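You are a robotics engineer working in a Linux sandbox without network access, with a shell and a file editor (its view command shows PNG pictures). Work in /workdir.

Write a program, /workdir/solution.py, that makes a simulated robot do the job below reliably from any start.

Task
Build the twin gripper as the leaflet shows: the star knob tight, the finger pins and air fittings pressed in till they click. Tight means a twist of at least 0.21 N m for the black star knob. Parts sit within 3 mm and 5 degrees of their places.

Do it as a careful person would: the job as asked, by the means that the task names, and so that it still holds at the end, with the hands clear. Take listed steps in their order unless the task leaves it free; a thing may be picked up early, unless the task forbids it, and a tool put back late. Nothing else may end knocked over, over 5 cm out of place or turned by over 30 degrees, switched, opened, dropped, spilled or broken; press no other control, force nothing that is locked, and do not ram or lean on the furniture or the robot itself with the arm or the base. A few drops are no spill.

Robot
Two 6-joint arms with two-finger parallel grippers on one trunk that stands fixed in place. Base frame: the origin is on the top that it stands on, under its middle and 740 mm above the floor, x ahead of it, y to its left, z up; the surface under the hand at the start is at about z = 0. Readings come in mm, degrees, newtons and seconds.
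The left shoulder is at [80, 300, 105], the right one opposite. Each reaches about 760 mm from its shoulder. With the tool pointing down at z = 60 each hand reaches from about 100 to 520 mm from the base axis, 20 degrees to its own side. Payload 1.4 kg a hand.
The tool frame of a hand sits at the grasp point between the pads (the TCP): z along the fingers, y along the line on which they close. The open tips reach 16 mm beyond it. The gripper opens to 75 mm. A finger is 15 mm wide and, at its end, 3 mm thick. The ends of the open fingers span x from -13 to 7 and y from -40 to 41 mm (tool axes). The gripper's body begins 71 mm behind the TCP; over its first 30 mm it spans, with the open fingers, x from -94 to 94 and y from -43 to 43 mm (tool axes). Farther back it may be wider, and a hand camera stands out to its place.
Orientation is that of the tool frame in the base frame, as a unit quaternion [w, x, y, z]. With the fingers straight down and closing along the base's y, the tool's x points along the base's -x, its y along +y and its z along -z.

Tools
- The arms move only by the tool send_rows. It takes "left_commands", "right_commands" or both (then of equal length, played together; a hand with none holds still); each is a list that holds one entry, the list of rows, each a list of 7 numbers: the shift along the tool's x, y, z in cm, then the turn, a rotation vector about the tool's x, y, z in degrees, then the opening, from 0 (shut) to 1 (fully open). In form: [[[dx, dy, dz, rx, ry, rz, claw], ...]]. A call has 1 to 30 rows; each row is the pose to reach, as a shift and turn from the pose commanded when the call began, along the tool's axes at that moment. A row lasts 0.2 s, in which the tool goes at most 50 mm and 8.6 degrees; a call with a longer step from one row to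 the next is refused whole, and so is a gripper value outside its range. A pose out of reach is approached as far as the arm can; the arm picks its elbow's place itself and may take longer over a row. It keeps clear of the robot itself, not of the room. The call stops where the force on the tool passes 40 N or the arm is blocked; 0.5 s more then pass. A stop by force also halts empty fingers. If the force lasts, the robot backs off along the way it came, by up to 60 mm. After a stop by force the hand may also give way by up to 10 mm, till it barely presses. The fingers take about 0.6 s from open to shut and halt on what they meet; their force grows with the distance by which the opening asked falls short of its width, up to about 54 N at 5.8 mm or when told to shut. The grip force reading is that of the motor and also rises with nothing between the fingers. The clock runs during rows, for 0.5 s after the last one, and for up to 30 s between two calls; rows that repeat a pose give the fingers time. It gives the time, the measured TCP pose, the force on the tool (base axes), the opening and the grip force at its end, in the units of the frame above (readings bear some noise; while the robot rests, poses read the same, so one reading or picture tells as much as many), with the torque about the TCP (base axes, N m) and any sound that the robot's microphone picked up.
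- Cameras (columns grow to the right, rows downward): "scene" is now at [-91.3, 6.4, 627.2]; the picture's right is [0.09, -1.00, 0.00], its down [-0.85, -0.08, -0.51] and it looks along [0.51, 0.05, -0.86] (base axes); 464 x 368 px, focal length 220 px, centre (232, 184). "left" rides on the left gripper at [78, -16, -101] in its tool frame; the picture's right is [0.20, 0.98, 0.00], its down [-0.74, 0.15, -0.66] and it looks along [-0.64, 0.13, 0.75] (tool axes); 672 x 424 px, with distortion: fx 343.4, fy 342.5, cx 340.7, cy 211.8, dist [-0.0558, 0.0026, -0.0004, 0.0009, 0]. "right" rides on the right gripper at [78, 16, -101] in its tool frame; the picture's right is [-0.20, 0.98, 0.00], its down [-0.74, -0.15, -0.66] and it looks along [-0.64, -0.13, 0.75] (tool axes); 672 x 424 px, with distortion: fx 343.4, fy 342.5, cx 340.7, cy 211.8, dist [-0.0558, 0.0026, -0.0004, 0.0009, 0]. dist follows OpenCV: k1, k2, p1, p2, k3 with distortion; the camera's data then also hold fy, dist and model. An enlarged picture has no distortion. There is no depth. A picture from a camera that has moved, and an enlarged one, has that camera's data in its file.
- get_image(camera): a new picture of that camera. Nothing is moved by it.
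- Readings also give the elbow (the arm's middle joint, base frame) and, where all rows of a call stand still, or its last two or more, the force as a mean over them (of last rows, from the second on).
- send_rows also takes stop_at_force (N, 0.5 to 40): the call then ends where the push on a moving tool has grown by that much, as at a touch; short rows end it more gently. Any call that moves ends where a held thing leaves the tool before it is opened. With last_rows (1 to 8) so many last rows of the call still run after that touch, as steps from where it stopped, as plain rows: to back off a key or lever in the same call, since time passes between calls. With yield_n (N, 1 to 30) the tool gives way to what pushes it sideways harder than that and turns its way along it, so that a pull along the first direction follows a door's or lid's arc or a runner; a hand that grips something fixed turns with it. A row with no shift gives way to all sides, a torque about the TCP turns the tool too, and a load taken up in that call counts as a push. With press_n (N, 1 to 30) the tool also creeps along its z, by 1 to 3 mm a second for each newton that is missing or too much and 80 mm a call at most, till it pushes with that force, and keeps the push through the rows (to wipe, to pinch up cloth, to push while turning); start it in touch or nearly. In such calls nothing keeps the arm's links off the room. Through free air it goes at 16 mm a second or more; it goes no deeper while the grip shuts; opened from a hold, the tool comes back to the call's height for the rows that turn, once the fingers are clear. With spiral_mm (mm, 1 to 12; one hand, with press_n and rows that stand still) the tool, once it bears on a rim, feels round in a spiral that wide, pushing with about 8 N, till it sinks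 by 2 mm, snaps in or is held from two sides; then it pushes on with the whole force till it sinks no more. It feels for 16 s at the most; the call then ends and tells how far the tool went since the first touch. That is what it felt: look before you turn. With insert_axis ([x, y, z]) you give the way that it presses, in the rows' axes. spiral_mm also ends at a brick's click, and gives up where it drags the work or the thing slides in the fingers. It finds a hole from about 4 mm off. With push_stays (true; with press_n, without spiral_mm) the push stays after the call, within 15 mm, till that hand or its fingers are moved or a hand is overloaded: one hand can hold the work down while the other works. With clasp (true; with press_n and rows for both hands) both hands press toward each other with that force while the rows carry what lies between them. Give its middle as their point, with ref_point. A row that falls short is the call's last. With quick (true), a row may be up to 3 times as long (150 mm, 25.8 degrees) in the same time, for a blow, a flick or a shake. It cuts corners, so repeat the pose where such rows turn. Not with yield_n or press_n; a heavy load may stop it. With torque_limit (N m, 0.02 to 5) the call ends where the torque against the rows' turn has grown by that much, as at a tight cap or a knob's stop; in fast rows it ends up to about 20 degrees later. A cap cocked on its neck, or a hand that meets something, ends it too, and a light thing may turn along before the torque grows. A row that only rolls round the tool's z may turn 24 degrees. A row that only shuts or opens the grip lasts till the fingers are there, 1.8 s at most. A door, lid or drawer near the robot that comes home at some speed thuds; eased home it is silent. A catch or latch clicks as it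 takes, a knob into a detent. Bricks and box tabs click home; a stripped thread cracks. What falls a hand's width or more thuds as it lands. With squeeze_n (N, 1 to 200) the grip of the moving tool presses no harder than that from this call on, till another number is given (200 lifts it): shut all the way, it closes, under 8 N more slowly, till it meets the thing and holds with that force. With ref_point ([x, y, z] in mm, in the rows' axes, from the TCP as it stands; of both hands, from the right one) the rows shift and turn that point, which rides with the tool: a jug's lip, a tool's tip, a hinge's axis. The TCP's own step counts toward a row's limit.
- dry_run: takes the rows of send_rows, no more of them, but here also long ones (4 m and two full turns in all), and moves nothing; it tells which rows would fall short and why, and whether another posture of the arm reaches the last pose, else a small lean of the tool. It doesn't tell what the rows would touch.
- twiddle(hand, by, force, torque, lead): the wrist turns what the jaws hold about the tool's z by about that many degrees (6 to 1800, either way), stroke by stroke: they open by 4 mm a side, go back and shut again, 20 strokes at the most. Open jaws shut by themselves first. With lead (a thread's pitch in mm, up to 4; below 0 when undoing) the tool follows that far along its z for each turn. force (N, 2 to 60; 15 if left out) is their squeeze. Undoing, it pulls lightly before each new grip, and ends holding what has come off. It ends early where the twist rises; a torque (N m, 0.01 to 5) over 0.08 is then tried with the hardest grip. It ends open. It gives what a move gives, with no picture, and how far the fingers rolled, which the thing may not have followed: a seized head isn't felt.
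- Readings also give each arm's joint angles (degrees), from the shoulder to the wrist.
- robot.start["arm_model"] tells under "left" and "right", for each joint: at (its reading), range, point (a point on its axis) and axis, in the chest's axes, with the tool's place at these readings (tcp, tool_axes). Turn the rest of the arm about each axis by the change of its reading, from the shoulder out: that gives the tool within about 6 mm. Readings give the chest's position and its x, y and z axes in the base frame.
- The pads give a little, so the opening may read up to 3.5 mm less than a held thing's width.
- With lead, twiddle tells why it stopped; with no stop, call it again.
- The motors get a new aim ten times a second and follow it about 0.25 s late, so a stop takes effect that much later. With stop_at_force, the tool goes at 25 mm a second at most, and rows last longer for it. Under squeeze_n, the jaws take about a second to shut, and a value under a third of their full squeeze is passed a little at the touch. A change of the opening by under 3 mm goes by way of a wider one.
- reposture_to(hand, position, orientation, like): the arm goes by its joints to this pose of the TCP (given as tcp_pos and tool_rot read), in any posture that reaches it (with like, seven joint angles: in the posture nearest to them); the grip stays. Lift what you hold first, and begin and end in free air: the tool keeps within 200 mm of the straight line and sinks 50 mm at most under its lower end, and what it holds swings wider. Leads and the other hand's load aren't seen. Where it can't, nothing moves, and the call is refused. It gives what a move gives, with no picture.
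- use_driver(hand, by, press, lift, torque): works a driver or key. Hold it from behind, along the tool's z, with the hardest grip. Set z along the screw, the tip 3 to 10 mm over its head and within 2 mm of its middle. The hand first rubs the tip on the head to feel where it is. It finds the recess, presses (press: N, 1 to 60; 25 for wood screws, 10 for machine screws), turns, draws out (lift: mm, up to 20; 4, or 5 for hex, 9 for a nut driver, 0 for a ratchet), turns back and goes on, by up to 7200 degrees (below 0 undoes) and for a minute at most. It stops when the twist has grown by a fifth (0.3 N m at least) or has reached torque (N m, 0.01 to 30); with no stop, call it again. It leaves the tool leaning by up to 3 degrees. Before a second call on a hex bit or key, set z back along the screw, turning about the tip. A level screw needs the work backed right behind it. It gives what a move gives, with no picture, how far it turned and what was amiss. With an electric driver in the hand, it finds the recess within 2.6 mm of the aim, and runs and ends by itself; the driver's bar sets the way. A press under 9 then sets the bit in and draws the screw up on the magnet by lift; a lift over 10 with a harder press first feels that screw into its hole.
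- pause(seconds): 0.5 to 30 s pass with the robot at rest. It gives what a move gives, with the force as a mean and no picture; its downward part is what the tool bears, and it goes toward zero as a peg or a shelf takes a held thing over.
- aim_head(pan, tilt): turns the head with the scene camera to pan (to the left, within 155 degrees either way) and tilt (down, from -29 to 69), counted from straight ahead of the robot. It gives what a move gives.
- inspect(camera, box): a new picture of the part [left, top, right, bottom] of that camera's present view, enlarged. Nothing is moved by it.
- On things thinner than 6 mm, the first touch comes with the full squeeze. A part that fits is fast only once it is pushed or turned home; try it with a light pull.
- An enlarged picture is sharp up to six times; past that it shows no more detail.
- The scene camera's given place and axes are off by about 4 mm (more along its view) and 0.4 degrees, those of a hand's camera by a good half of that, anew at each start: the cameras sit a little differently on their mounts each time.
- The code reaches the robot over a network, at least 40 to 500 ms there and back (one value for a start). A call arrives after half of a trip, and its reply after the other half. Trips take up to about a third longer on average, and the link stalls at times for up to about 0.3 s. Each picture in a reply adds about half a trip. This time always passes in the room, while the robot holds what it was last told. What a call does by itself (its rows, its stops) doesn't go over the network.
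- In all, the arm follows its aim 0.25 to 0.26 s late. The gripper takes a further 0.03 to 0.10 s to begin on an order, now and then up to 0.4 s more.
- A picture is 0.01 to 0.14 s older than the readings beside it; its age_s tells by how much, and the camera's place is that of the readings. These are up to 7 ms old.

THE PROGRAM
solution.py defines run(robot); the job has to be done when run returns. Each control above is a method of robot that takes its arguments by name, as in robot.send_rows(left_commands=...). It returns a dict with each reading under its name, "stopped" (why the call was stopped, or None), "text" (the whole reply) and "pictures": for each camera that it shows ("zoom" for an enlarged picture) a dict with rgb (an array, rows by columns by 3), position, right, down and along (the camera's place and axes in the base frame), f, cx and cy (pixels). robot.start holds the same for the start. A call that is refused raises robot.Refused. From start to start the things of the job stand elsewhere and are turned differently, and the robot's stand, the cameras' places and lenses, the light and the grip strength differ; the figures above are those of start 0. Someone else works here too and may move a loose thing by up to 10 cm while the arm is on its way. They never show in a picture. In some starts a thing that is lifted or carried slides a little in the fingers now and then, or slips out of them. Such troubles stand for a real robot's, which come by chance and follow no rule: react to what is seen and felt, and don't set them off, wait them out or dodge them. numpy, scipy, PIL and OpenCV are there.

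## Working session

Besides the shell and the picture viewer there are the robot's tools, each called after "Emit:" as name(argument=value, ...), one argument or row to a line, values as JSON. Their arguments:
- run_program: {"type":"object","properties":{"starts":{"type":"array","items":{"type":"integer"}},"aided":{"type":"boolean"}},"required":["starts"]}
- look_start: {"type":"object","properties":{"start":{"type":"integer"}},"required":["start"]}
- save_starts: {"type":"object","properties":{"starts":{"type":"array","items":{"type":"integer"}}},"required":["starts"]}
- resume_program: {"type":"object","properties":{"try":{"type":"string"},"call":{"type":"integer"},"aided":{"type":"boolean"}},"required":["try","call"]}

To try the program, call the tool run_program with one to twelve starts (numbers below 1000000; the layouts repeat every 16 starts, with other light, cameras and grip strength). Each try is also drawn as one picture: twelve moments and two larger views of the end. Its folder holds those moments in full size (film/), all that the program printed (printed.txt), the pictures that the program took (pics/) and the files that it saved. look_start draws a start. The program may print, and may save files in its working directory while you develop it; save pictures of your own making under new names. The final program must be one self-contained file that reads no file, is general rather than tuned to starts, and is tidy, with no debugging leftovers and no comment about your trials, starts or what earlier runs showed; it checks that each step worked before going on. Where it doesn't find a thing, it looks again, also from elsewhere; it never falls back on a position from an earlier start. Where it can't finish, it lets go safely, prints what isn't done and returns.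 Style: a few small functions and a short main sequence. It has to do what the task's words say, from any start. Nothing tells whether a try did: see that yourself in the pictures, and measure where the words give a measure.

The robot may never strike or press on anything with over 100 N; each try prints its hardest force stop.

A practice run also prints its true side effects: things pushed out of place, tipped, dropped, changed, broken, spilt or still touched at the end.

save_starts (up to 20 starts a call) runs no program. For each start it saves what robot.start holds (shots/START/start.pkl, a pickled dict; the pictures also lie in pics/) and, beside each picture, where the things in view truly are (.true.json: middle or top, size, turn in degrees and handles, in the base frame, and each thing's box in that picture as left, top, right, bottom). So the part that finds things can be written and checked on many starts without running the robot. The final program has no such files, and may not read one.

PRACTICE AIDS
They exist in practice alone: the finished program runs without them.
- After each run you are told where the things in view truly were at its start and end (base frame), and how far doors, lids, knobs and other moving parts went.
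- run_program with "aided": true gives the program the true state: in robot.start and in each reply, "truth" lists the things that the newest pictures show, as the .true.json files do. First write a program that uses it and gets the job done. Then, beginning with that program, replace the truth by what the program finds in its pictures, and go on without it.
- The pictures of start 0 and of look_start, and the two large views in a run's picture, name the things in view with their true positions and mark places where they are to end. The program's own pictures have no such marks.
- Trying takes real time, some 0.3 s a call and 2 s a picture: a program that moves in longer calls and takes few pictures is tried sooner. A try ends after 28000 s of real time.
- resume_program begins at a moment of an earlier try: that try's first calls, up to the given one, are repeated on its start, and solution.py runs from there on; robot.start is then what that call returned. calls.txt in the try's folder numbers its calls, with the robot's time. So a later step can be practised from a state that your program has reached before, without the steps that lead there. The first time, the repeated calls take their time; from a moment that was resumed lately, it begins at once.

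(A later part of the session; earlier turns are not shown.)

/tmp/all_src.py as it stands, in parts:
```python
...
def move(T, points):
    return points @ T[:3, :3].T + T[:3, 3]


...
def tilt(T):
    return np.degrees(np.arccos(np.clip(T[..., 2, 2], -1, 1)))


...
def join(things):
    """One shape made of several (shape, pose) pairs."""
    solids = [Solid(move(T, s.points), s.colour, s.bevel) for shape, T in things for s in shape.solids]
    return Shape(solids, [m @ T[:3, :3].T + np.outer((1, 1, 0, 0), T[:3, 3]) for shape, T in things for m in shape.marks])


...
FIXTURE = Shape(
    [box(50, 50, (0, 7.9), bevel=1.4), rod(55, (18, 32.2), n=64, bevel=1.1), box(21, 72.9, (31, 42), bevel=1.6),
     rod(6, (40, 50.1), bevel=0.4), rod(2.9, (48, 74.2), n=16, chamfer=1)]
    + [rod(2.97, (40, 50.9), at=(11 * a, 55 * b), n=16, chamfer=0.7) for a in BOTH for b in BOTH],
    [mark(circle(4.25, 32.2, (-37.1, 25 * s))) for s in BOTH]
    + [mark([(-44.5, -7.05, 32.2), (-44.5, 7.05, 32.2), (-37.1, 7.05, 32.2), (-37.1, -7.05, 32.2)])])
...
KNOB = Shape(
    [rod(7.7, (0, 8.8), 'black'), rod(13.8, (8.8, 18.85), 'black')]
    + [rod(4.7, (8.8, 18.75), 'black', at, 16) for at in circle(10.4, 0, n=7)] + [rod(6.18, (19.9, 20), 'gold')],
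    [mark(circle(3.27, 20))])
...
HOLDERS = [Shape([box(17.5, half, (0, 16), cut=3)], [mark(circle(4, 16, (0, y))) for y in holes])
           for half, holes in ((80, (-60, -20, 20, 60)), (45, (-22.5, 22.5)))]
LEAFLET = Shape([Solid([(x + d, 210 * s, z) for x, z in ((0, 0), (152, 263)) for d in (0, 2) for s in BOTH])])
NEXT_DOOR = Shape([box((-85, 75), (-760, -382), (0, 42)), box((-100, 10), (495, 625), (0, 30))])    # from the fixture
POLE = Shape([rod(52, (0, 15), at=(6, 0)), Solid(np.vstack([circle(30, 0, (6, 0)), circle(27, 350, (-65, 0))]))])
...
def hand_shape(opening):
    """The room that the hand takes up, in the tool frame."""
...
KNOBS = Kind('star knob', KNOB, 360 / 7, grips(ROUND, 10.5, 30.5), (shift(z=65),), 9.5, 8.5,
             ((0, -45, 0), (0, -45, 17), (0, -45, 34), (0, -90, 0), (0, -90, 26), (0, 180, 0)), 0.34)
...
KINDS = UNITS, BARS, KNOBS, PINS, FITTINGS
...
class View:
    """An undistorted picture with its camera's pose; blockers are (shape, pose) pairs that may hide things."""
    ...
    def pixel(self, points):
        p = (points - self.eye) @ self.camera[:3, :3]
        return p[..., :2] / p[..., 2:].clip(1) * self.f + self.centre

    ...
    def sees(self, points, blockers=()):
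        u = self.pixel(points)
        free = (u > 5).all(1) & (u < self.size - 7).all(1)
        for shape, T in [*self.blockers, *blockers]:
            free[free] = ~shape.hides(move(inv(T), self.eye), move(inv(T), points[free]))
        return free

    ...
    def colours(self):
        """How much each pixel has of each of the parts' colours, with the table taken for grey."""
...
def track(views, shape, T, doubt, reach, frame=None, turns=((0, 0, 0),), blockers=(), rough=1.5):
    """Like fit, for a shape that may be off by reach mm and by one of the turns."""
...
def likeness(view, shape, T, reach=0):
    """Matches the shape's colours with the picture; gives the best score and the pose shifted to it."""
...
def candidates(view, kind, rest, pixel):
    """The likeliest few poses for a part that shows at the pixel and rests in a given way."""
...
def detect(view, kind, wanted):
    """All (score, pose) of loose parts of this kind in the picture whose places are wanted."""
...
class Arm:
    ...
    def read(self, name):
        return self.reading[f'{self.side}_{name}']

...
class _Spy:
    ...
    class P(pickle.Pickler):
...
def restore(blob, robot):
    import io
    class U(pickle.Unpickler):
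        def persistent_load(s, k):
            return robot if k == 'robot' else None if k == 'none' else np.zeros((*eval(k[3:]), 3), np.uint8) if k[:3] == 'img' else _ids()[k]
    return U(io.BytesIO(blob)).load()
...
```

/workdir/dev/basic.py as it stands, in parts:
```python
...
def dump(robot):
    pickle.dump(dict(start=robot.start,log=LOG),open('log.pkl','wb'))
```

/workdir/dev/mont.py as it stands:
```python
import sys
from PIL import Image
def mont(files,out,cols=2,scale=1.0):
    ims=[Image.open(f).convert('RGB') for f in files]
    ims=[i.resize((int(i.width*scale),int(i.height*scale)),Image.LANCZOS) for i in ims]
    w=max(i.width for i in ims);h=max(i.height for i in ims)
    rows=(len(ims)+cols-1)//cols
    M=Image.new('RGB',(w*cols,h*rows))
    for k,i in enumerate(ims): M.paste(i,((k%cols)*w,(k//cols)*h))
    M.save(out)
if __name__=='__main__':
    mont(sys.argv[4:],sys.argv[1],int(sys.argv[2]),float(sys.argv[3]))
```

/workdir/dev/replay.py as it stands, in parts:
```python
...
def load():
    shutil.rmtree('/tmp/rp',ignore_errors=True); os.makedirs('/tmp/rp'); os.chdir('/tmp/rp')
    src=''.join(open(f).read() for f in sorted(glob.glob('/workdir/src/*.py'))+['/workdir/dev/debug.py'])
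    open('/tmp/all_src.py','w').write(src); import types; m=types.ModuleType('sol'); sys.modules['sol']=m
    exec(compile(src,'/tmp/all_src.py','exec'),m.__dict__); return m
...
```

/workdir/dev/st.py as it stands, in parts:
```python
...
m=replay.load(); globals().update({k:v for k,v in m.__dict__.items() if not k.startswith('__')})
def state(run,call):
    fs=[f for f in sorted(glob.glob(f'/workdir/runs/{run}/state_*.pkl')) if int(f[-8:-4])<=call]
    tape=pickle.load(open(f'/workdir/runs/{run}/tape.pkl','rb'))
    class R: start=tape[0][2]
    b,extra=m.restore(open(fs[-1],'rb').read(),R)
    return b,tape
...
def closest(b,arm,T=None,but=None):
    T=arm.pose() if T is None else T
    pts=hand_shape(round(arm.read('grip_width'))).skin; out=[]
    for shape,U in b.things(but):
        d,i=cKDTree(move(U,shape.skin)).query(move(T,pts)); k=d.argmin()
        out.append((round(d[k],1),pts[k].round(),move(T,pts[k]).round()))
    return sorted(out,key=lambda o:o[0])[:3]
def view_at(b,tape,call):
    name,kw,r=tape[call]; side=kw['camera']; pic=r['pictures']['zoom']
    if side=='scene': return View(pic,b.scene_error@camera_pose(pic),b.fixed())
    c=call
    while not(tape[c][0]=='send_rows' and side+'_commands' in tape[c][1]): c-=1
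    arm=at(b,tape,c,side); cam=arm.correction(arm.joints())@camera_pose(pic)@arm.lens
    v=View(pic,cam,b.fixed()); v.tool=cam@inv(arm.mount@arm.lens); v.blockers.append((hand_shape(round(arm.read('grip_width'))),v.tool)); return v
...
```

```bash
cd /workdir; grep -E " loose " runs/034_start66/notes.txt | python3 -c "
import sys,re
last=None
for l in sys.stdin:
    p=re.findall(r'pin (-?\d+),(-?\d+),\d+ (s[\d.]+) t(\d+)',l); k=sorted((round(int(a)/30),round(int(b)/30),int(t)>45) for a,b,s,t in p)
    if len(k)!=last: print(l[:5],p)
    last=len(k)
" | head -20; ls shots | head -30; python3 - <<'E'
import json,glob
for f in glob.glob('/workdir/shots/2/pics/*scene.true.json')+glob.glob('/workdir/shots/2/*scene.true.json'):
    d=json.load(open(f)); 
    for t in (d if isinstance(d,list) else d.get('things',d)): print(str(t)[:140])
E
```

```text
  21  [('134', '-85', 's0.92', '0'), ('253', '-237', 's0.91', '0'), ('186', '109', 's0.91', '0')]
1307  [('186', '109', 's0.92', '0'), ('242', '-254', 's0.83', '90')]
1380  [('243', '-255', 's0.81', '90')]
1459  []
1487  [('390', '78', 's0.78', '90')]
1558  []
0
1
10
11
12
13
14
15
16
17
18
19
2
20
21
22
23
24
25
26
27
28
29
3
30
31
4
5
6
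7
{'name': 'blue gripper unit', 'centre': [396.0, 69.0, 25.0], 'size': [41.0, 40.0, 50.0], 'yaw': -156.0, 'tilt': 0, 'foot_top_z': [0.0, 50.0]
{'name': 'red clamp bar', 'centre': [256.0, 237.0, 6.0], 'size': [78.0, 24.0, 11.0], 'yaw': -72.0, 'tilt': 0, 'foot_top_z': [0.0, 11.0], 'bo
{'name': 'orange finger pin', 'centre': [256.0, -241.0, 19.0], 'size': [13.0, 13.0, 37.0], 'yaw': -71.0, 'tilt': 0, 'foot_top_z': [0.0, 37.0
{'name': 'orange finger pin', 'centre': [283.0, -316.0, 19.0], 'size': [13.0, 13.0, 37.0], 'yaw': 18.0, 'tilt': 0, 'foot_top_z': [0.0, 37.0]
{'name': 'black star knob', 'centre': [210.0, 158.0, 10.0], 'size': [30.0, 30.0, 20.0], 'yaw': 177.0, 'tilt': 0, 'foot_top_z': [0.0, 20.0], 
{'name': 'brass air fitting', 'centre': [380.0, -140.0, 15.0], 'size': [14.0, 14.0, 30.0], 'yaw': 175.0, 'tilt': 0, 'foot_top_z': [0.0, 31.0
{'name': 'green lens', 'centre': [320.0, -425.0, 19.0], 'size': [50.0, 50.0, 37.0], 'yaw': -90.0, 'tilt': 0, 'foot_top_z': [0.0, 37.0], 'box
{'name': 'yellow lamp unit', 'centre': [235.0, -340.0, 19.0], 'size': [50.0, 50.0, 38.0], 'yaw': -90.0, 'tilt': 0, 'foot_top_z': [0.0, 38.0]
{'name': 'red lamp unit', 'centre': [325.0, -510.0, 19.0], 'size': [50.0, 50.0, 38.0], 'yaw': -90.0, 'tilt': 0, 'foot_top_z': [0.0, 38.0]}
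{'name': 'black terminal base', 'centre': [230.0, -510.0, 15.0], 'size': [50.0, 50.0, 29.0], 'yaw': -90.0, 'tilt': 0, 'foot_top_z': [0.0, 29
{'name': 'leaflet', 'centre': [561.0, -41.0, 133.0], 'size': [420.0, 193.0, 265.0], 'yaw': -97.0, 'tilt': 0, 'foot_top_z': [0.0, 265.0], 'bo
{'name': 'leaflet', 'centre': [549.0, -630.0, 133.0], 'size': [420.0, 193.0, 265.0], 'yaw': -90.0, 'tilt': 0, 'foot_top_z': [0.0, 265.0], 'b
{'name': 'scrap tray', 'centre': [235.0, 630.0, 14.0], 'size': [120.0, 100.0, 28.0], 'yaw': -90.0, 'tilt': 0, 'foot_top_z': [0.0, 28.0], 'bo
```

```bash
cd /workdir; python3 - <<'E'
import json,glob,pickle,numpy as np
fx=pickle.load(open('dev/fix16.pkl','rb'))
print(type(fx), (list(fx.items())[0] if isinstance(fx,dict) else fx[0]))
for s in range(16):
    th={}
    for s2 in (s,s+16):
      for f in glob.glob(f'/workdir/shots/{s2}/pics/*.true.json'):
        d=json.load(open(f))
        for t in (d if isinstance(d,list) else d.get('things',d)):
            c=t.get('centre') or t.get('top'); th[(t['name'],round(c[0]/15),round(c[1]/15))]=c
    print(s, ' '.join('%s(%d,%d)'%(k[0].split()[-1][:4]+k[0][0],c[0],c[1]) for k,c in sorted(th.items(),key=lambda kc:kc[1][1]) if abs(c[1])>230 and 'leaflet' not in k[0]))
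E
```

```text
<class 'dict'> (0, array([[ 9.99985796e-01, -5.25763717e-03,  8.74783917e-04,
         2.85569705e+02],
       [ 5.25457144e-03,  9.99980172e-01,  3.47069965e-03,
         7.02459305e+01],
       [-8.93014251e-04, -3.46605374e-03,  9.99993594e-01,
        -9.72491827e+00],
       [ 0.00000000e+00,  0.00000000e+00,  0.00000000e+00,
         1.00000000e+00]]))
0 unitr(325,-510) baseb(230,-510) lensg(320,-425) unity(235,-340) unitb(265,334) trays(235,630)
1 unitr(275,-410) lensg(270,-325) capw(175,-325) unity(185,-240) knobb(233,288) unitb(262,345) barr(332,530)
2 unitr(325,-510) baseb(230,-510) lensg(320,-425) unity(235,-340) pino(283,-316) pino(256,-241) barr(256,237) trays(235,630)
3 baseb(230,-560) unitr(325,-560) lensg(320,-475) capw(225,-475) unity(235,-390) pino(191,-275) trays(235,580)
4 unitr(325,-610) baseb(230,-610) lensg(320,-525) capw(225,-525) trays(235,530)
5 unitr(325,-510) baseb(230,-510) lensg(320,-425) unity(235,-340) unitb(226,355) trays(235,630)
6 unitr(325,-510) baseb(230,-510) lensg(320,-425) unity(235,-340) knobb(417,239) trays(235,630)
7 unitr(325,-710) lensg(320,-625) capw(225,-625) unity(235,-540) trays(235,430)
8 unitr(275,-560) baseb(180,-560) capw(175,-475) unitb(300,256) trays(185,580)
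9 baseb(230,-560) lensg(320,-475) unity(235,-390) unitb(456,323) knobb(265,388) trays(235,580)
10 unitr(325,-460) lensg(320,-375) capw(225,-375) unity(235,-290) barr(359,307) unitb(321,469) trays(235,680)
11 unitr(325,-410) lensg(320,-325) capw(225,-325) unity(235,-240) barr(175,248) unitb(336,317) knobb(268,361)
12 unitr(325,-460) lensg(320,-375) capw(225,-375) unity(235,-290) unitb(250,363) trays(235,680)
13 unitr(325,-610) baseb(230,-610) lensg(320,-525) capw(225,-525) trays(235,530)
14 unitr(325,-710) lensg(320,-625) capw(225,-625) unity(235,-540) pino(441,-337) fittb(401,-254) trays(235,430)
15 baseb(230,-560) lensg(320,-475) unity(235,-390) pino(307,-346) pino(298,-290) trays(235,580)
```

```bash
cd /workdir; grep -n -E "DROP|TROUBLE|PLAN" runs/034_start76/notes.txt | cut -d: -f2- | cut -c1-150 | head -60
```

```text
  48 PLAN gripper unit 0 left ('left', 0, 30, 1) 1.17 [252.6  362.34  25.09]
  68 DROP gripper unit 19.32 -23.90 [215.53 372.28 113.15]
  68 TROUBLE dropped on purpose
  87 PLAN gripper unit 0 left ('left', 0, 30, 1) 0.20 [297.78 391.82  24.7 ]
 125 PLAN gripper unit 1 left ('left', 0, 40, 2) 1.45 [377.13 210.15  24.71]
 166 PLAN clamp bar 0 right ('right', 30, 23.9, 0) 2.98 [129.69 171.18   5.2 ]
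 189 DROP clamp bar 31.00 23.65 [110.99 160.26 102.89]
 189 TROUBLE dropped on purpose
 208 PLAN clamp bar 0 right ('right', 20, 23.9, 0) 3.26 [137.21 157.15   4.65]
 307 PLAN star knob None left ('left', 80, 30.5, 0) 3.46 [360.47 616.13  13.19]
 314 TROUBLE the star knob has gone
 331 PLAN star knob None left ('left', -10, 14, 0) 0.57 [276.73 228.69  14.85]
 344 DROP air fitting 34.04 23.94 [307.82 261.69 124.39]
 344 TROUBLE dropped on purpose
 372 PLAN star knob None left ('left', -30, 30.5, 0) 4.44 [136.86 369.52  10.1 ]
 384 DROP star knob 7.92 -12.75 [117.93 408.44  89.68]
 384 TROUBLE dropped on purpose
 407 PLAN star knob None left ('left', 140, 30.5, 0) 3.84 [112.12 440.05  10.49]
 413 TROUBLE the star knob has gone
 437 PLAN star knob None left ('left', 140, 30.5, 0) 7.70 [112.07 439.96  10.35]
 443 TROUBLE the star knob has gone
 483 TROUBLE no star knob was found
 503 PLAN star knob None left ('left', 140, 30.5, 0) 7.83 [112.04 439.91  10.52]
 508 TROUBLE the star knob has gone
 530 PLAN star knob None left ('left', 140, 30.5, 0) 11.70 [112.07 439.44  10.6 ]
 602 PLAN star knob None right ('right', -40, 30.5, 0) 4.61 [434.83  29.95  15.49]
 682 PLAN star knob 0 left ('left', 0, 30.5, 0) 19.32 [389.42 -14.52  12.34]
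 808 PLAN finger pin 2 left ('left', 20, 12.9, 0) 2.62 [ 137.85 -184.98   18.3 ]
 824 DROP finger pin 21.92 -3.13 [ 181.28 -189.08  114.07]
 824 TROUBLE dropped on purpose
 846 PLAN finger pin 2 left ('left', -50, 12.9, 0) 3.14 [367.82  -3.35   6.7 ]
 881 PLAN finger pin 3 left ('left', 20, 12.9, 0) 2.74 [ 140.27 -186.97   18.38]
 918 PLAN finger pin 0 right ('right', 20, 12.9, 0) 0.70 [ 422.89 -197.43   18.06]
 953 PLAN finger pin 1 left ('left', 20, 12.9, 0) 0.82 [429.66 -74.74  18.49]
 987 PLAN air fitting 0 right ('right', 0, 14, 0) 0.18 [ 379.08 -142.88   15.68]
1024 TROUBLE the air fitting cannot be reached
1062 TROUBLE no air fitting was found
1084 PLAN air fitting None left ('left', -95, 14, 0) 74.81 [282.14 210.68   6.9 ]
1090 TROUBLE the air fitting has gone
1130 TROUBLE no air fitting was found
1152 PLAN air fitting None left ('left', -95, 14, 0) 78.94 [281.83 210.69   6.88]
1157 TROUBLE the air fitting has gone
1197 TROUBLE no air fitting was found
1219 PLAN air fitting None left ('left', -95, 14, 0) 82.58 [281.97 210.74   6.88]
1224 TROUBLE the air fitting has gone
1264 TROUBLE no air fitting was found
1286 PLAN air fitting None left ('left', -95, 14, 0) 87.01 [281.78 210.64   6.75]
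1291 TROUBLE the air fitting has gone
1331 TROUBLE no air fitting was found
1353 PLAN air fitting None left ('left', -95, 14, 0) 90.86 [282.11 210.97   6.84]
1358 TROUBLE the air fitting has gone
1398 TROUBLE no air fitting was found
1420 PLAN air fitting None left ('left', -95, 14, 0) 94.66 [281.84 210.69   7.01]
1425 TROUBLE the air fitting has gone
1465 TROUBLE no air fitting was found
1487 PLAN air fitting None left ('left', -95, 14, 0) 98.70 [282.1  210.87   6.93]
1492 TROUBLE the air fitting has gone
1532 TROUBLE no air fitting was found
1554 PLAN air fitting None left ('left', -95, 14, 0) 102.59 [281.98 211.27   6.88]
1559 TROUBLE the air fitting has gone
```

```bash
cd /workdir; grep -n -E "DROP|TROUBLE|PLAN" runs/034_start68/notes.txt | cut -d: -f2- | cut -c1-150 | head -50
```

```text
  48 PLAN gripper unit 0 left ('left', -10, 30, 0) 1.34 [299.62  70.57  24.85]
  88 PLAN gripper unit 1 left ('left', 0, 30, 0) 0.90 [270.16 146.7   26.53]
 105 DROP gripper unit 11.05 -5.35 [300.36 172.22 104.28]
 105 TROUBLE dropped on purpose
 124 PLAN gripper unit None left ('left', 0, 30, 1) 0.29 [284.03  90.58  24.78]
 194 PLAN gripper unit 1 left ('left', 10, 40, 2) 0.78 [345.   165.    25.23]
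 229 PLAN clamp bar 0 right ('right', 10, 23.9, 0) 0.50 [ 401.69 -112.31    5.41]
 242 DROP clamp bar 6.08 -2.69 [ 374.64 -140.75   79.69]
 242 TROUBLE dropped on purpose
 260 PLAN clamp bar 0 right ('right', 10, 23.9, 0) 1.00 [ 398.91 -112.52    4.96]
 356 PLAN star knob 0 left ('left', 0, 30.5, 0) 0.85 [96.18 32.75 10.23]
 371 DROP star knob 32.31 -24.42 [ 60.37  48.03 114.2 ]
 371 TROUBLE dropped on purpose
 389 PLAN star knob None right ('right', 85, 30.5, 0) 1.25 [207.71  44.87  15.38]
 393 TROUBLE the star knob is not where it was
 411 PLAN star knob None left ('left', 70, 30.5, 0) 2.20 [364.04 468.03  12.59]
 417 TROUBLE the star knob has gone
 448 TROUBLE the star knob cannot be reached
 463 PLAN star knob None right ('right', 0, 12.9, 0) 0.13 [147.63 -26.21  18.34]
 480 DROP finger pin 20.42 -9.66 [113.74 -41.49 114.2 ]
 480 TROUBLE dropped on purpose
 498 PLAN star knob None right ('right', -85, 12.9, 0) 0.24 [153.19 -43.1    6.61]
 606 TROUBLE no star knob was found
 621 PLAN star knob None right ('right', 85, 30.5, 0) 5.19 [207.62  44.77  15.34]
 625 TROUBLE the star knob is not where it was
 643 PLAN star knob None left ('left', -125, 30.5, 0) 3.98 [371.1  468.3   17.35]
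 648 TROUBLE the star knob has gone
 664 TROUBLE the star knob cannot be reached
 679 PLAN star knob None right ('right', -180, 30.5, 0) 23.93 [ 340.68 -195.32    9.98]
 684 TROUBLE the star knob has gone
 704 PLAN star knob None left ('left', 80, 30.5, 0) 1.05 [188.21 665.64  15.27]
 709 TROUBLE the star knob has gone
 830 PLAN star knob None right ('right', -10, 12.9, 0) 0.66 [  97.87 -150.08   17.78]
 974 TROUBLE the star knob cannot be reached
 996 PLAN star knob None left ('left', 45, 30.5, 0) 0.97 [420.57  61.55  12.39]
 998 TROUBLE the star knob is not where it was
1038 TROUBLE no star knob was found
1053 PLAN star knob None right ('right', 85, 30.5, 0) 9.22 [207.21  46.69  15.27]
1057 TROUBLE the star knob is not where it was
1075 PLAN star knob None right ('right', 0, 12.9, 0) 0.11 [165.34 -59.49  18.39]
1143 PLAN star knob None right ('right', 0, 12.9, 0) 0.15 [165.  -60.   18.5]
1206 TROUBLE the star knob cannot be reached
1239 TROUBLE the star knob cannot be reached
1257 PLAN star knob None left ('left', 60, 30.5, 0) 2.49 [187.86 665.36  16.37]
1262 TROUBLE the star knob has gone
1293 TROUBLE the star knob cannot be reached
1331 TROUBLE no star knob was found
```

```bash
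cd /workdir; for r in 034_start68 034_start76 034_start66; do grep -E " loose " runs/$r/notes.txt | python3 -c "
import sys,re
last=None
for l in sys.stdin:
    p=re.findall(r'knob (-?\d+),(-?\d+),\d+ (s[\d.]+) t(\d+)',l)
    if p!=last and p: print(l[:4].strip(),'%s,%s %s t%s'%p[0],end=' | ')
    last=p
" | cut -c1-1500; echo; echo; done
```

```text
21 97,31 s0.81 t0 | 121 97,29 s0.83 t0 | 257 96,33 s0.82 t0 | 359 95,30 s0.65 t0 | 386 208,45 s0.72 t90 | 408 364,468 s0.59 t45 | 447 295,-942 s0.58 t90 | 460 232,-75 s0.61 t90 | 495 237,-79 s0.52 t90 | 618 208,45 s0.72 t90 | 640 371,468 s0.61 t90 | 662 234,-75 s0.58 t90 | 676 341,-195 s0.61 t180 | 702 188,666 s0.59 t90 | 747 78,-220 s0.58 t180 | 833 74,-216 s0.50 t180 | 994 421,62 s0.62 t45 | 1050 207,47 s0.70 t90 | 1072 230,-74 s0.59 t90 | 1236 -0,-401 s0.59 t45 | 1255 188,665 s0.60 t90 | 1292 296,-936 s0.59 t90 | 


21 360,616 s0.59 t45 | 328 264,177 s0.63 t90 | 359 270,185 s0.52 t90 | 365 137,370 s0.80 t0 | 375 137,370 s0.73 t0 | 405 112,440 s0.83 t180 | 410 112,440 s0.53 t180 | 433 112,440 s0.63 t180 | 501 112,440 s0.80 t180 | 505 112,440 s0.56 t180 | 528 112,439 s0.63 t180 | 606 432,27 s0.72 t90 | 685 391,-7 s0.70 t45 | 


21 206,163 s0.80 t0 | 57 205,161 s0.79 t0 | 69 205,165 s0.73 t0 | 73 311,-831 s0.59 t90 | 79 204,165 s0.75 t0 | 81 209,158 s0.69 t0 | 119 207,164 s0.77 t0 | 131 205,165 s0.72 t0 | 135 311,-830 s0.61 t90 | 141 205,165 s0.79 t0 | 143 208,158 s0.69 t0 | 202 206,163 s0.83 t0 | 214 206,165 s0.73 t0 | 218 311,-832 s0.61 t90 | 224 205,165 s0.78 t0 | 226 210,158 s0.69 t0 | 274 205,161 s0.79 t0 | 286 205,165 s0.73 t0 | 290 311,-832 s0.59 t90 | 296 204,165 s0.72 t0 | 298 209,158 s0.74 t0 | 304 205,162 s0.73 t0 | 330 207,164 s0.77 t0 | 342 206,165 s0.73 t0 | 346 311,-832 s0.59 t90 | 352 205,165 s0.77 t0 | 354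 209,158 s0.72 t0 | 413 206,163 s0.81 t0 | 425 205,165 s0.75 t0 | 435 204,164 s0.74 t0 | 437 209,159 s0.73 t0 | 444 206,160 s0.68 t0 | 468 171,244 s0.81 t180 | 474 167,247 s0.70 t180 | 480 171,248 s0.67 t180 | 484 311,-833 s0.62 t90 | 512 172,246 s0.81 t180 | 518 167,247 s0.74 t180 | 524 170,247 s0.69 t180 | 542 169,244 s0.59 t180 | 615 390,205 s0.70 t90 | 621 385,206 s0.51 t90 | 623 381,207 s0.60 t90 | 625 383,190 s0.60 t90 | 627 390,208 s0.60 t90 | 635 390,204 s0.76 t90 | 637 388,204 s0.73 t90 | 645 388,203 s0.61 t90 | 753 165,-15 s0.73 t45 | 763 166,-18 s0.51 t45 | 775 165,-14 s0.66 t45 | 783 164,-13 s0.60 t45 | 949 345,168 s0.82 t0 | 957 342,169 s0.73 t0 | 959 346,165 s0.72 t0 | 961 345,170 s0.72 t0 | 969 345,169 s0.77 t0 | 971 342,169 s0.65 t45 | 979 342,169 s0.84 t0 | 993 345,168 s0.83 t0 | 1001 343,170 s0.73 t0 | 1003 346,166 s0.73 t0 | 1005 345,171 s0.71 t0 | 1013 346,170 s0
```

```bash
cd /workdir; for c in 408 460 640 676 702 747 994 386 393; do awk -v c=$c '$1==c && /shot/' runs/034_start68/notes.txt; done; awk '$1>=386 && $1<=393' runs/034_start68/notes.txt | cut -c1-200
```

```text
 702   shot 82 glance
 747   shot 94 glance
 994   shot 102 glance
 393   shot 51 glance
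 386 loose knob 208,45,15 s0.72 t90;  pin 100,-151,18 s0.93 t0;  pin 350,-188,18 s0.92 t0;  pin 148,-26,18 s0.92 t0;  pin 429,43,18 s0.86 t0; ting 65,-93,15 s0.79 t0; ting 223,30,7 s0.69 t90
 389 dry [207.3   46.24  26.3 ] every row is in reach
 389 PLAN star knob None right ('right', 85, 30.5, 0) 1.25 [207.71  44.87  15.38]
 390 travel right [207.3   46.24  75.  ] 3 0.00
 393 loose  pin 100,-151,18 s0.93 t0;  pin 350,-188,18 s0.92 t0;  pin 148,-26,18 s0.92 t0;  pin 429,43,18 s0.86 t0; ting 65,-93,15 s0.79 t0; ting 225,29,7 s0.54 t90
 393   shot 51 glance
 393 TROUBLE the star knob is not where it was
```

```bash
cd /workdir; python3 dev/mont.py /tmp/m.png 2 1 runs/034_start68/v051* runs/034_start68/v082* runs/034_start68/v094* runs/034_start68/v102*; awk '$1>=412 && $1<=417' runs/034_start68/notes.txt | grep shot; awk '$1>=680 && $1<=684' runs/034_start68/notes.txt | grep shot
```

```text
 414   shot 52 glance
 417   shot 53 sight
 681   shot 80 glance
 684   shot 81 sight
```

View /tmp/m.png

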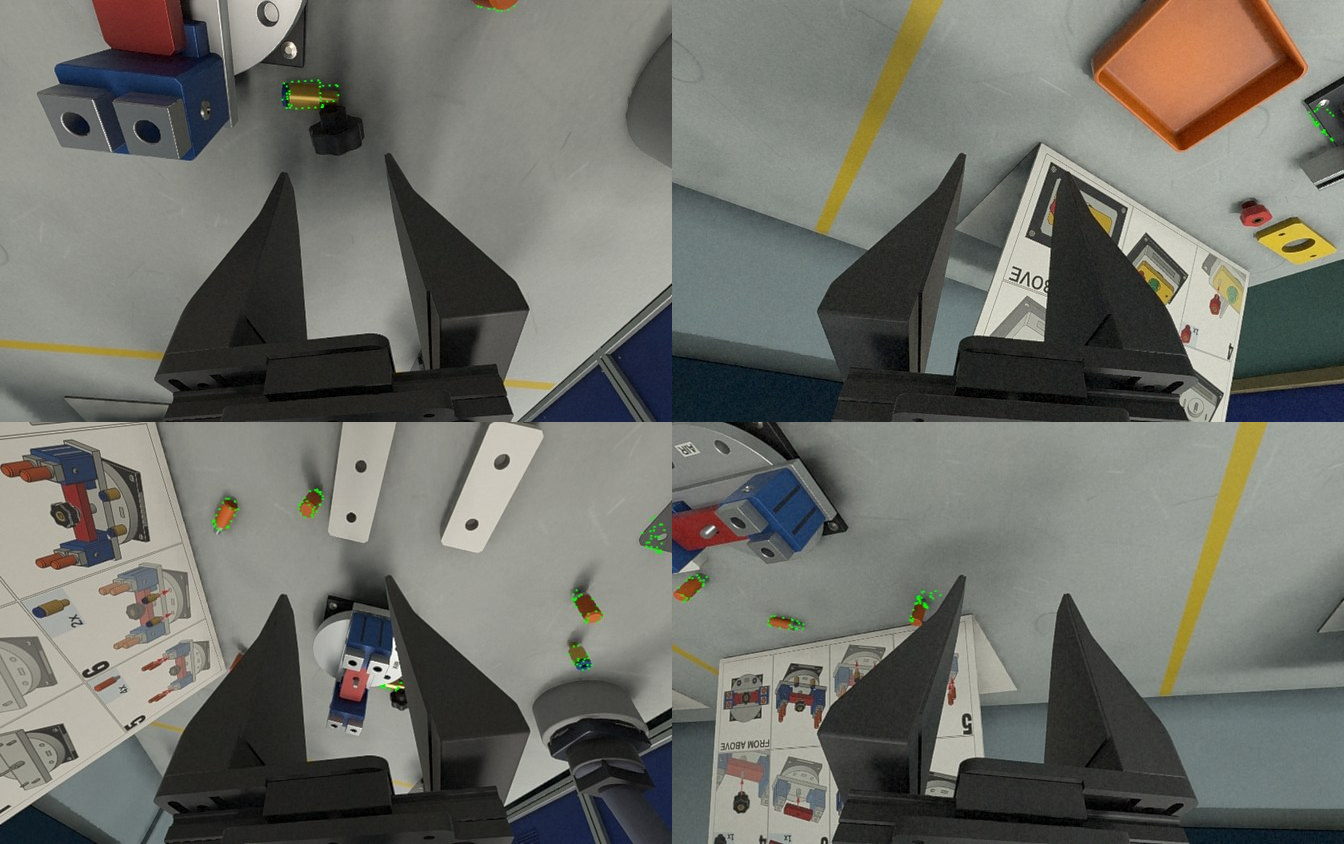

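```bash
cd /workdir; cat dev/replay.py | head -40; cat > /tmp/a.py <<'E'
exec(open('/workdir/dev/st.py').read())
b,t=state('034_start68',393)
v=view_at(b,t,393)
px=np.array([335.,130])
print(v.smooth[130,335], v.smooth[250,335], np.median(v.smooth.reshape(-1,3),0))
out=[]
for rest in KNOBS.rests:
    for T in candidates(v,KNOBS,rest,px):
        T,found=track([v],KNOB,T,(0.7,0.7,10,5,5,2),7)
        print(round(tilt(rest)),round(found,2),round(likeness(v,KNOB,T,1)[0],2),move(T,KNOB.middle).round())
print([(round(s,2),move(T,KNOB.middle).round(),tilt(T)) for s,T in detect(v,KNOBS,lambda s:True)])
m_=(v.colours['black']*255).astype(np.uint8)
cv2.imwrite('/tmp/m.png',np.hstack([cv2.resize(v.rgb[40:220,240:440,::-1],None,fx=3,fy=3),cv2.resize(np.dstack([m_]*3)[40:220,240:440],None,fx=3,fy=3)]))
E
python3 /tmp/a.py
```

```text
"""usage: replay.py RUN [ncalls] -> replays tape through current src in /tmp/rp (notes.txt, overlays)"""
import sys,os,glob,pickle,shutil
class Done(BaseException): pass
class Tape:
    class Refused(Exception): pass
    def __init__(s,run,n=10**9):
        s.t=pickle.load(open(f'/workdir/runs/{run}/tape.pkl','rb')); s.start=s.t[0][2]; s.i=0; s.n=n
    def __getattr__(s,name):
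        def call(**kw):
            s.i+=1
            if s.i>=len(s.t) or s.i>s.n or s.t[s.i][0]!=name:
                print('tape ends/diverges at',s.i,name,s.t[s.i][0] if s.i<len(s.t) else None); raise Done()
            return s.t[s.i][2]
        return call
def load():
    shutil.rmtree('/tmp/rp',ignore_errors=True); os.makedirs('/tmp/rp'); os.chdir('/tmp/rp')
    src=''.join(open(f).read() for f in sorted(glob.glob('/workdir/src/*.py'))+['/workdir/dev/debug.py'])
    open('/tmp/all_src.py','w').write(src); import types; m=types.ModuleType('sol'); sys.modules['sol']=m
    exec(compile(src,'/tmp/all_src.py','exec'),m.__dict__); return m
def play(m,run,n=10**9):
    keep={}; B=m.Bench.__init__
    def init(s,r): B(s,r); keep['b']=s
    m.Bench.__init__=init
    try: m.run(Tape(run,n))
    except Done: pass
    m.Bench.__init__=B
    return keep.get('b')
if __name__=='__main__':
    play(load(),sys.argv[1],int(sys.argv[2]) if len(sys.argv)>2 else 10**9)
[4.27 4.1  4.1 ] [107.11 109.03 101.9 ] [ 99.11 100.04  91.56]
90 0.28 0.38 [231.  42.  16.]
90 0.23 0.36 [231.  43.  16.]
[]
```

View /tmp/m.png

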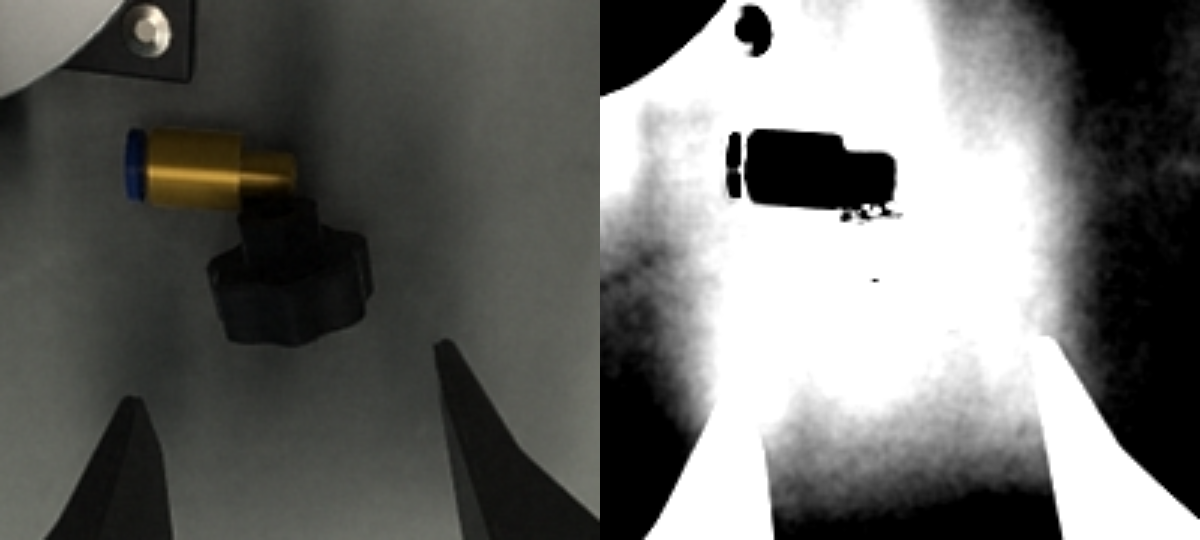

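```bash
cd /workdir; cat > dev/mkviews.py <<'E'
# collects glance/scene views with the knob's known pose -> /tmp/views.pkl
exec(open('/workdir/dev/st.py').read())
import re
out=[]
for run in sorted(os.listdir('/workdir/runs')):
    if run[:3] not in ('033','034') or not glob.glob(f'/workdir/runs/{run}/state_*.pkl'): continue
    tape=pickle.load(open(f'/workdir/runs/{run}/tape.pkl','rb'))
    class R: start=tape[0][2]
    fs=sorted(glob.glob(f'/workdir/runs/{run}/state_*.pkl')); cs=[int(f[-8:-4]) for f in fs]
    lines=open(f'/workdir/runs/{run}/notes.txt').read().split('\n')
    # knob events
    picks=[];last=None
    for l in lines:
        if ' PLAN star knob' in l and '30.5' in l: last=np.array([float(x) for x in l[l.index('[')+1:l.index(']')].split()])
        if re.match(r'\s*\d+ gripped',l) and last is not None and 26<float(l.split()[2])<32 : picks.append((int(l.split()[0]),last)); last=None
        if ' PLAN ' in l and '30.5' not in l: last=None
    done=[int(l.split()[0]) for l in lines if ' PLAN finger pin' in l]
    end=done[0] if done else len(tape)
    calls=[int(l.split()[0]) for l in lines if re.match(r'\s*\d+ +shot \d+ glance',l)]+[c for c,(n,kw,r) in enumerate(tape) if n=='inspect' and kw['camera']=='scene']
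    cache={}
    for c in sorted(calls):
        if c>end or c>1100: continue
        i=max([k for k,x in enumerate(cs) if x<=c] or [0])
        if i not in cache: cache[i]=m.restore(open(fs[i],'rb').read(),R)[0]
        b=cache[i]
        v=view_at(b,tape,c)
        truth=next((p for cc,p in picks if cc>c),None)
        side=tape[c][1]['camera']
        out.append(dict(run=run,call=c,side=side,pic={k:tape[c][2]['pictures']['zoom'][k] for k in ('rgb','f','cx','cy')},camera=v.camera,truth=truth,fixture=b.fixture,
            built=[(KINDS.index(k),p.pose) for (k,i_),p in b.built.items()],furn=[T for s,T in b.furniture],nf=[len(s.corners) for s,T in b.furniture],
            hand=None if side=='scene' else (round(b.arms[side=='right'].read('grip_width')),v.tool)))
    print(run,len(out),picks)
pickle.dump(out,open('/tmp/views.pkl','wb'))
E
python3 dev/mkviews.py 2>&1 | cut -c1-200; ls -la /tmp/views.pkl
```

```text
033_start53 27 [(256, array([ 61.03, 137.11,  10.21])), (322, array([300., 300.,  10.]))]
033_start54 45 [(212, array([426.62, 240.79,  10.15]))]
033_start55 63 [(182, array([ 43.  , -81.65,  10.49])), (214, array([ 102.55, -105.04,   10.26]))]
033_start56 76 [(195, array([113.52,   9.54,  10.28]))]
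033_start57 87 [(235, array([265.47, 389.23,  10.04]))]
033_start58 105 [(195, array([415.24, 248.21,   9.9 ]))]
033_start59 118 [(248, array([270.31, 357.96,  10.92]))]
033_start60 141 []
033_start61 158 [(256, array([ 51.03, 113.72,  12.41])), (328, array([ 165., -105.,   10.])), (396, array([165., -60.,  10.]))]
033_start62 178 [(227, array([124.69, -35.65,  10.17])), (297, array([165., -15.,  10.]))]
033_start63 193 [(304, array([162.29, 205.91,   9.82])), (496, array([165., -15.,  10.]))]
033_start64 204 [(181, array([409.29,  50.26,   9.86]))]
034_start65 239 [(355, array([235.99, 286.13,   9.86])), (385, array([239.56, 287.87,   9.78]))]
034_start66 453 [(449, array([208.76, 158.91,  10.33])), (547, array([170.26, 247.43,  10.97])), (651, array([387.51, 204.04,  15.53])), (789, array([164.92, -13.9 ,  13.13])), (1029, array([343.54, 1
034_start67 503 [(380, array([164.07,  41.73,   9.96])), (422, array([15.19, 92.57, 10.36])), (529, array([390.,  30.,  10.])), (640, array([237.18, 294.74,  16.46])), (705, array([434.73, -60.05,  12
034_start68 680 [(367, array([96.18, 32.75, 10.23]))]
034_start69 739 [(393, array([ 56.89, 139.7 ,  10.32])), (447, array([118.47, 132.82,  10.35])), (545, array([361.27, 265.04,  10.11])), (608, array([255.68, 254.61,  15.96])), (680, array([165.9 , -1
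034_start72 778 [(472, array([117.4 ,   8.24,  10.35])), (505, array([116.94,   4.29,  10.25]))]
034_start76 877 [(380, array([136.86, 369.52,  10.1 ])), (546, array([112.07, 439.44,  10.6 ])), (621, array([434.83,  29.95,  15.49])), (693, array([389.42, -14.52,  12.34]))]
-rw-r--r-- 1 agent agent 575814584 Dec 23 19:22 /tmp/views.pkl
```

```bash
cd /workdir; cat > dev/kv.py <<'E'
exec(open('/workdir/dev/st.py').read())
DATA=pickle.load(open('/tmp/views.pkl','rb'))
SH={len(s.corners):s for s in (POLE,*HOLDERS,LEAFLET)}
def mk(d):
    fur=[(NEXT_DOOR,d['fixture'])]; hs=list(HOLDERS)
    for n,T in zip(d['nf'],d['furn']):
        if n==len(HOLDERS[0].corners) and hs and n!=16: fur.append((hs.pop(0),T))
        elif n in SH and n!=16 and SH[n] not in HOLDERS: fur.append((SH[n],T))
    bl=fur+[(FIXTURE,d['fixture'])]+[(KINDS[k].shape,T) for k,T in d['built']]
    if d['hand']: bl.append((hand_shape(d['hand'][0]),d['hand'][1]))
    return View(d['pic'],d['camera'],bl)
E
cat > /tmp/a.py <<'E'
exec(open('/workdir/dev/kv.py').read())
print([len(s.corners) for s in (POLE,*HOLDERS,LEAFLET,NEXT_DOOR)], DATA[0]['nf'], DATA[-1]['nf'])
tiles_=[]
for d in DATA:
    if d['truth'] is None: continue
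    v=mk(d); p=d['truth']
    if not v.sees(p[None])[0] or norm(p-v.eye)>900: continue
    u=v.pixel(p); r=30*v.f/norm(p-v.eye)
    crop=cv2.getRectSubPix(v.smooth,(int(2*r),int(2*r)),tuple(map(float,u))); crop=cv2.resize(crop,(60,60))
    med=np.median(v.smooth[v.smooth.max(2)>0.7*v.smooth.mean()],0)
    light=(crop/med).max(2)
    tiles_.append((np.percentile(light,12),np.percentile(light,70),crop,d))
print(len(tiles_))
tiles_=tiles_[::2]
im=np.zeros((60*((len(tiles_)+19)//20),1200,3),np.uint8)
for i,(a,b,c,d) in enumerate(tiles_):
    c=(255*(c/255)**.7).astype(np.uint8).copy(); cv2.putText(c,'%d/%d'%(a*100,b*100),(0,10),0,.35,(255,0,0))
    im[i//20*60:i//20*60+60,i%20*60:i%20*60+60]=c
cv2.imwrite('/tmp/m.png',im[...,::-1])
E
python3 /tmp/a.py
```

```text
[128, 16, 16, 8, 16] [128, 16, 16, 8, 8, 8] [128, 16, 16, 16, 8, 8, 8]
235
```

View /tmp/m.png

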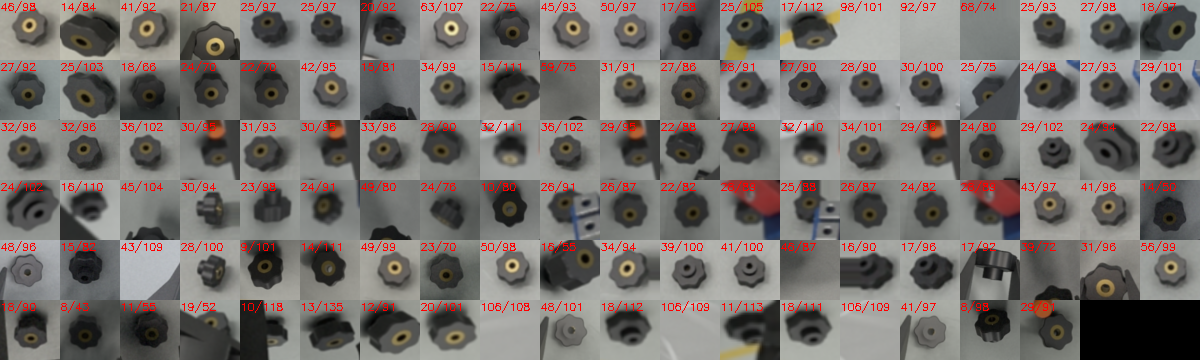

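```bash
cd /workdir; cat > dev/kev.py <<'E'
exec(open('/workdir/dev/kv.py').read())
import time,multiprocessing as mp
cv2.setNumThreads(1)
def one(i):
    d=DATA[i]; v=mk(d); t=time.time()
    def wanted(s): 
        p=move(inv(d['fixture']),s); return -20<s[0]<620 and abs(p[1])<480
    r=detect(v,KNOBS,wanted); p=d['truth']
    vis=p is not None and v.sees(p+np.array([[0,0,0],[12,0,0],[-12,0,0],[0,12,0],[0,-12,0]])).all() and norm(p-v.eye)<900
    return i,vis,[(s,move(T,KNOB.middle),tilt(T),v.sees(move(T,KNOB.corners)).mean()) for s,T in r],time.time()-t
seen=set();sel=[]
for i,d in enumerate(DATA):
    k=(d['run'],d['side'],tuple((d['camera'][:3,3]/25).round()),tuple((d['camera'][:3,2]*8).round()),None if d['truth'] is None else tuple(d['truth']))
    if k not in seen and d['truth'] is not None: seen.add(k); sel.append(i)
sel+=[i for i,d in enumerate(DATA) if d['run']=='034_start68' and 372<d['call']<760][::2]
with mp.Pool(2) as P: res=P.map(one,sel,4)
pickle.dump(res,open('/tmp/kev_%s.pkl'%sys.argv[1],'wb'))
print(len(res),sum(r[3] for r in res))
E
cat > dev/kev2.py <<'E'
import pickle,sys,numpy as np
from numpy.linalg import norm
import os
if not os.path.exists('/tmp/meta.pkl'): pickle.dump([{k:d[k] for k in ('run','call','side','truth')} for d in pickle.load(open('/tmp/views.pkl','rb'))],open('/tmp/meta.pkl','wb'))
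D=pickle.load(open('/tmp/meta.pkl','rb'))
for tag in sys.argv[1:]:
    res=pickle.load(open('/tmp/kev_%s.pkl'%tag,'rb')); tr=[];ph=[]
    for i,vis,r,t in res:
        d=D[i]; p=d['truth']
        if p is None: p=np.array([208,46,15.]); vis=any(norm(x[1]-p)<20 for x in r)
        if vis: tr.append((max([x[0] for x in r if norm(x[1]-p)<20] or [0]),d['run'][-2:],d['call']))
        ph+=[(round(x[0],2),d['run'][-2:],d['call'],tuple(x[1][:2].round().astype(int).tolist()),int(x[2]),round(x[3],1)) for x in r if norm(x[1]-p)>35]
    s=np.array([x[0] for x in tr]); print(tag,'true',len(s),np.percentile(s,[10,20,30,50,80]).round(2),'>.58:',(s>.58).sum(),'>.63:',(s>.63).sum(),'low',[(round(a,2),b,c) for a,b,c in sorted(tr) if a<.58])
    ph.sort(reverse=True); print('  phantoms>.5:',sum(x[0]>.5 for x in ph),' '.join(str(x).replace(' ','').replace('np.float64','').replace('np.float32','') for x in ph[:26]))
E
timeout 570 python3 dev/kev.py old; python3 dev/kev2.py old | sed 's/np.float[0-9]*//g'
```

```text
Traceback (most recent call last):
  File "/workdir/dev/kev2.py", line 7, in <module>
    res=pickle.load(open('/tmp/kev_%s.pkl'%tag,'rb')); tr=[];ph=[]
                    ~~~~^^^^^^^^^^^^^^^^^^^^^^^^^^^^
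FileNotFoundError: [Errno 2] No such file or directory: '/tmp/kev_old.pkl'
```

```bash
cd /workdir; cat > /tmp/a.py <<'E'
exec(open('/workdir/dev/kev.py').read().split('with mp.Pool')[0])
print(len(sel))
import cProfile,pstats
pr=cProfile.Profile(); pr.enable()
for i in sel[::40]: r=one(i); print(i,DATA[i]['side'],round(r[3],1),len(r[2]))
pr.disable(); pstats.Stats(pr).sort_stats('cumtime').print_stats(14)
E
OMP_NUM_THREADS=1 OPENBLAS_NUM_THREADS=1 python3 /tmp/a.py | cut -c1-150
```

```text
344
0 scene 2.2 0
96 left 3.1 0
201 left 3.1 0
347 left 7.1 2
415 right 15.2 2
502 right 14.9 4
747 left 1.0 0
849 left 5.6 1
590 scene 11.6 2
         34797745 function calls (34797737 primitive calls) in 63.851 seconds

   Ordered by: cumulative time
   List reduced from 262 to 14 due to restriction <14>

   ncalls  tottime  percall  cumtime  percall filename:lineno(function)
        9    0.000    0.000   63.851    7.095 <string>:4(one)
        9    0.008    0.001   63.772    7.086 /tmp/all_src.py:492(detect)
       66    0.009    0.000   63.071    0.956 /tmp/all_src.py:480(recognise)
      462    0.117    0.000   43.069    0.093 /tmp/all_src.py:466(candidates)
    10713    3.625    0.000   37.764    0.004 /tmp/all_src.py:430(likeness)
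      285    0.011    0.000   18.936    0.066 /tmp/all_src.py:405(track)
     5821    0.163    0.000   18.347    0.003 /tmp/all_src.py:299(outline)
   308100    0.109    0.000   18.020    0.000 {built-in method builtins.max}
      855    0.003    0.000   17.899    0.021 /tmp/all_src.py:416(<genexpr>)
      570    0.789    0.001   17.896    0.031 /tmp/all_src.py:369(fit)
    64991    7.818    0.000   12.691    0.000 /tmp/all_src.py:140(hides)
     6062    0.501    0.000   11.026    0.002 /tmp/all_src.py:292(sees)
    21426    8.527    0.000    8.527    0.000 {matchTemplate}
   258652    1.443    0.000    7.139    0.000 /tmp/all_src.py:437(paint)
```

```bash
cd /workdir; export OMP_NUM_THREADS=1 OPENBLAS_NUM_THREADS=1; sed -i 's/res=P.map(one,sel,4)/res=P.map(one,sel[::2],4)/' dev/kev.py; (time timeout 1500 python3 dev/kev.py old) 2>&1 | tail -5; python3 dev/kev2.py old | sed 's/np.float[0-9]*//g'
```

```text
172 812.9009265899658

real	6m48.618s
user	13m24.795s
sys	0m2.622s
old true 55 [0.   0.   0.58 0.65 0.73] >.58: 37 >.63: 29 low [(0, '58', 51), (0, '61', 304), (0, '61', 373), (0, '62', 272), (0, '63', 465), (0, '66', 727), (0, '67', 410), (0, '67', 599), (0, '69', 585), (0, '69', 651), (0, '76', 479), (0, '76', 587), (0, '76', 665), ((0.5), '69', 929), ((0.54), '67', 370), ((0.55), '68', 639), ((0.58), '67', 628), ((0.58), '76', 439)]
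  phantoms>.5: 29 ((0.72),'67',599,(302,293),89,(1.0)) ((0.59),'72',126,(212,-39),89,(0.4)) ((0.59),'54',109,(220,-62),89,(1.0)) ((0.58),'67',118,(247,73),44,(1.0)) ((0.57),'68',381,(232,-76),89,(0.5)) ((0.56),'76',469,(251,168),89,(0.6)) ((0.56),'72',205,(216,-37),90,(0.3)) ((0.56),'68',718,(257,-94),89,(0.4)) ((0.56),'63',465,(85,206),89,(0.7)) ((0.55),'68',604,(88,-219),89,(0.4)) ((0.54),'68',693,(231,-76),89,(0.8)) ((0.54),'68',674,(236,-77),90,(0.9)) ((0.54),'67',69,(241,-27),89,(0.5)) ((0.54),'66',480,(239,120),179,(0.6)) ((0.54),'65',162,(320,15),45,(0.3)) ((0.54),'61',51,(311,172),44,(1.0)) ((0.53),'76',200,(373,-144),89,(1.0)) ((0.53),'68',578,(240,-74),90,(0.3)) ((0.53),'68',116,(238,-79),89,(0.9)) ((0.52),'68',731,(420,62),45,(0.6)) ((0.52),'68',635,(227,-70),90,(0.8)) ((0.52),'63',189,(160,-8),90,(1.0)) ((0.52),'54',109,(225,-63),90,(1.0)) ((0.51),'68',616,(237,-77),90,(0.9)) ((0.51),'66',765,(239,120),179,(0.6)) ((0.51),'66',444,(71,216),89,(0.5))
```

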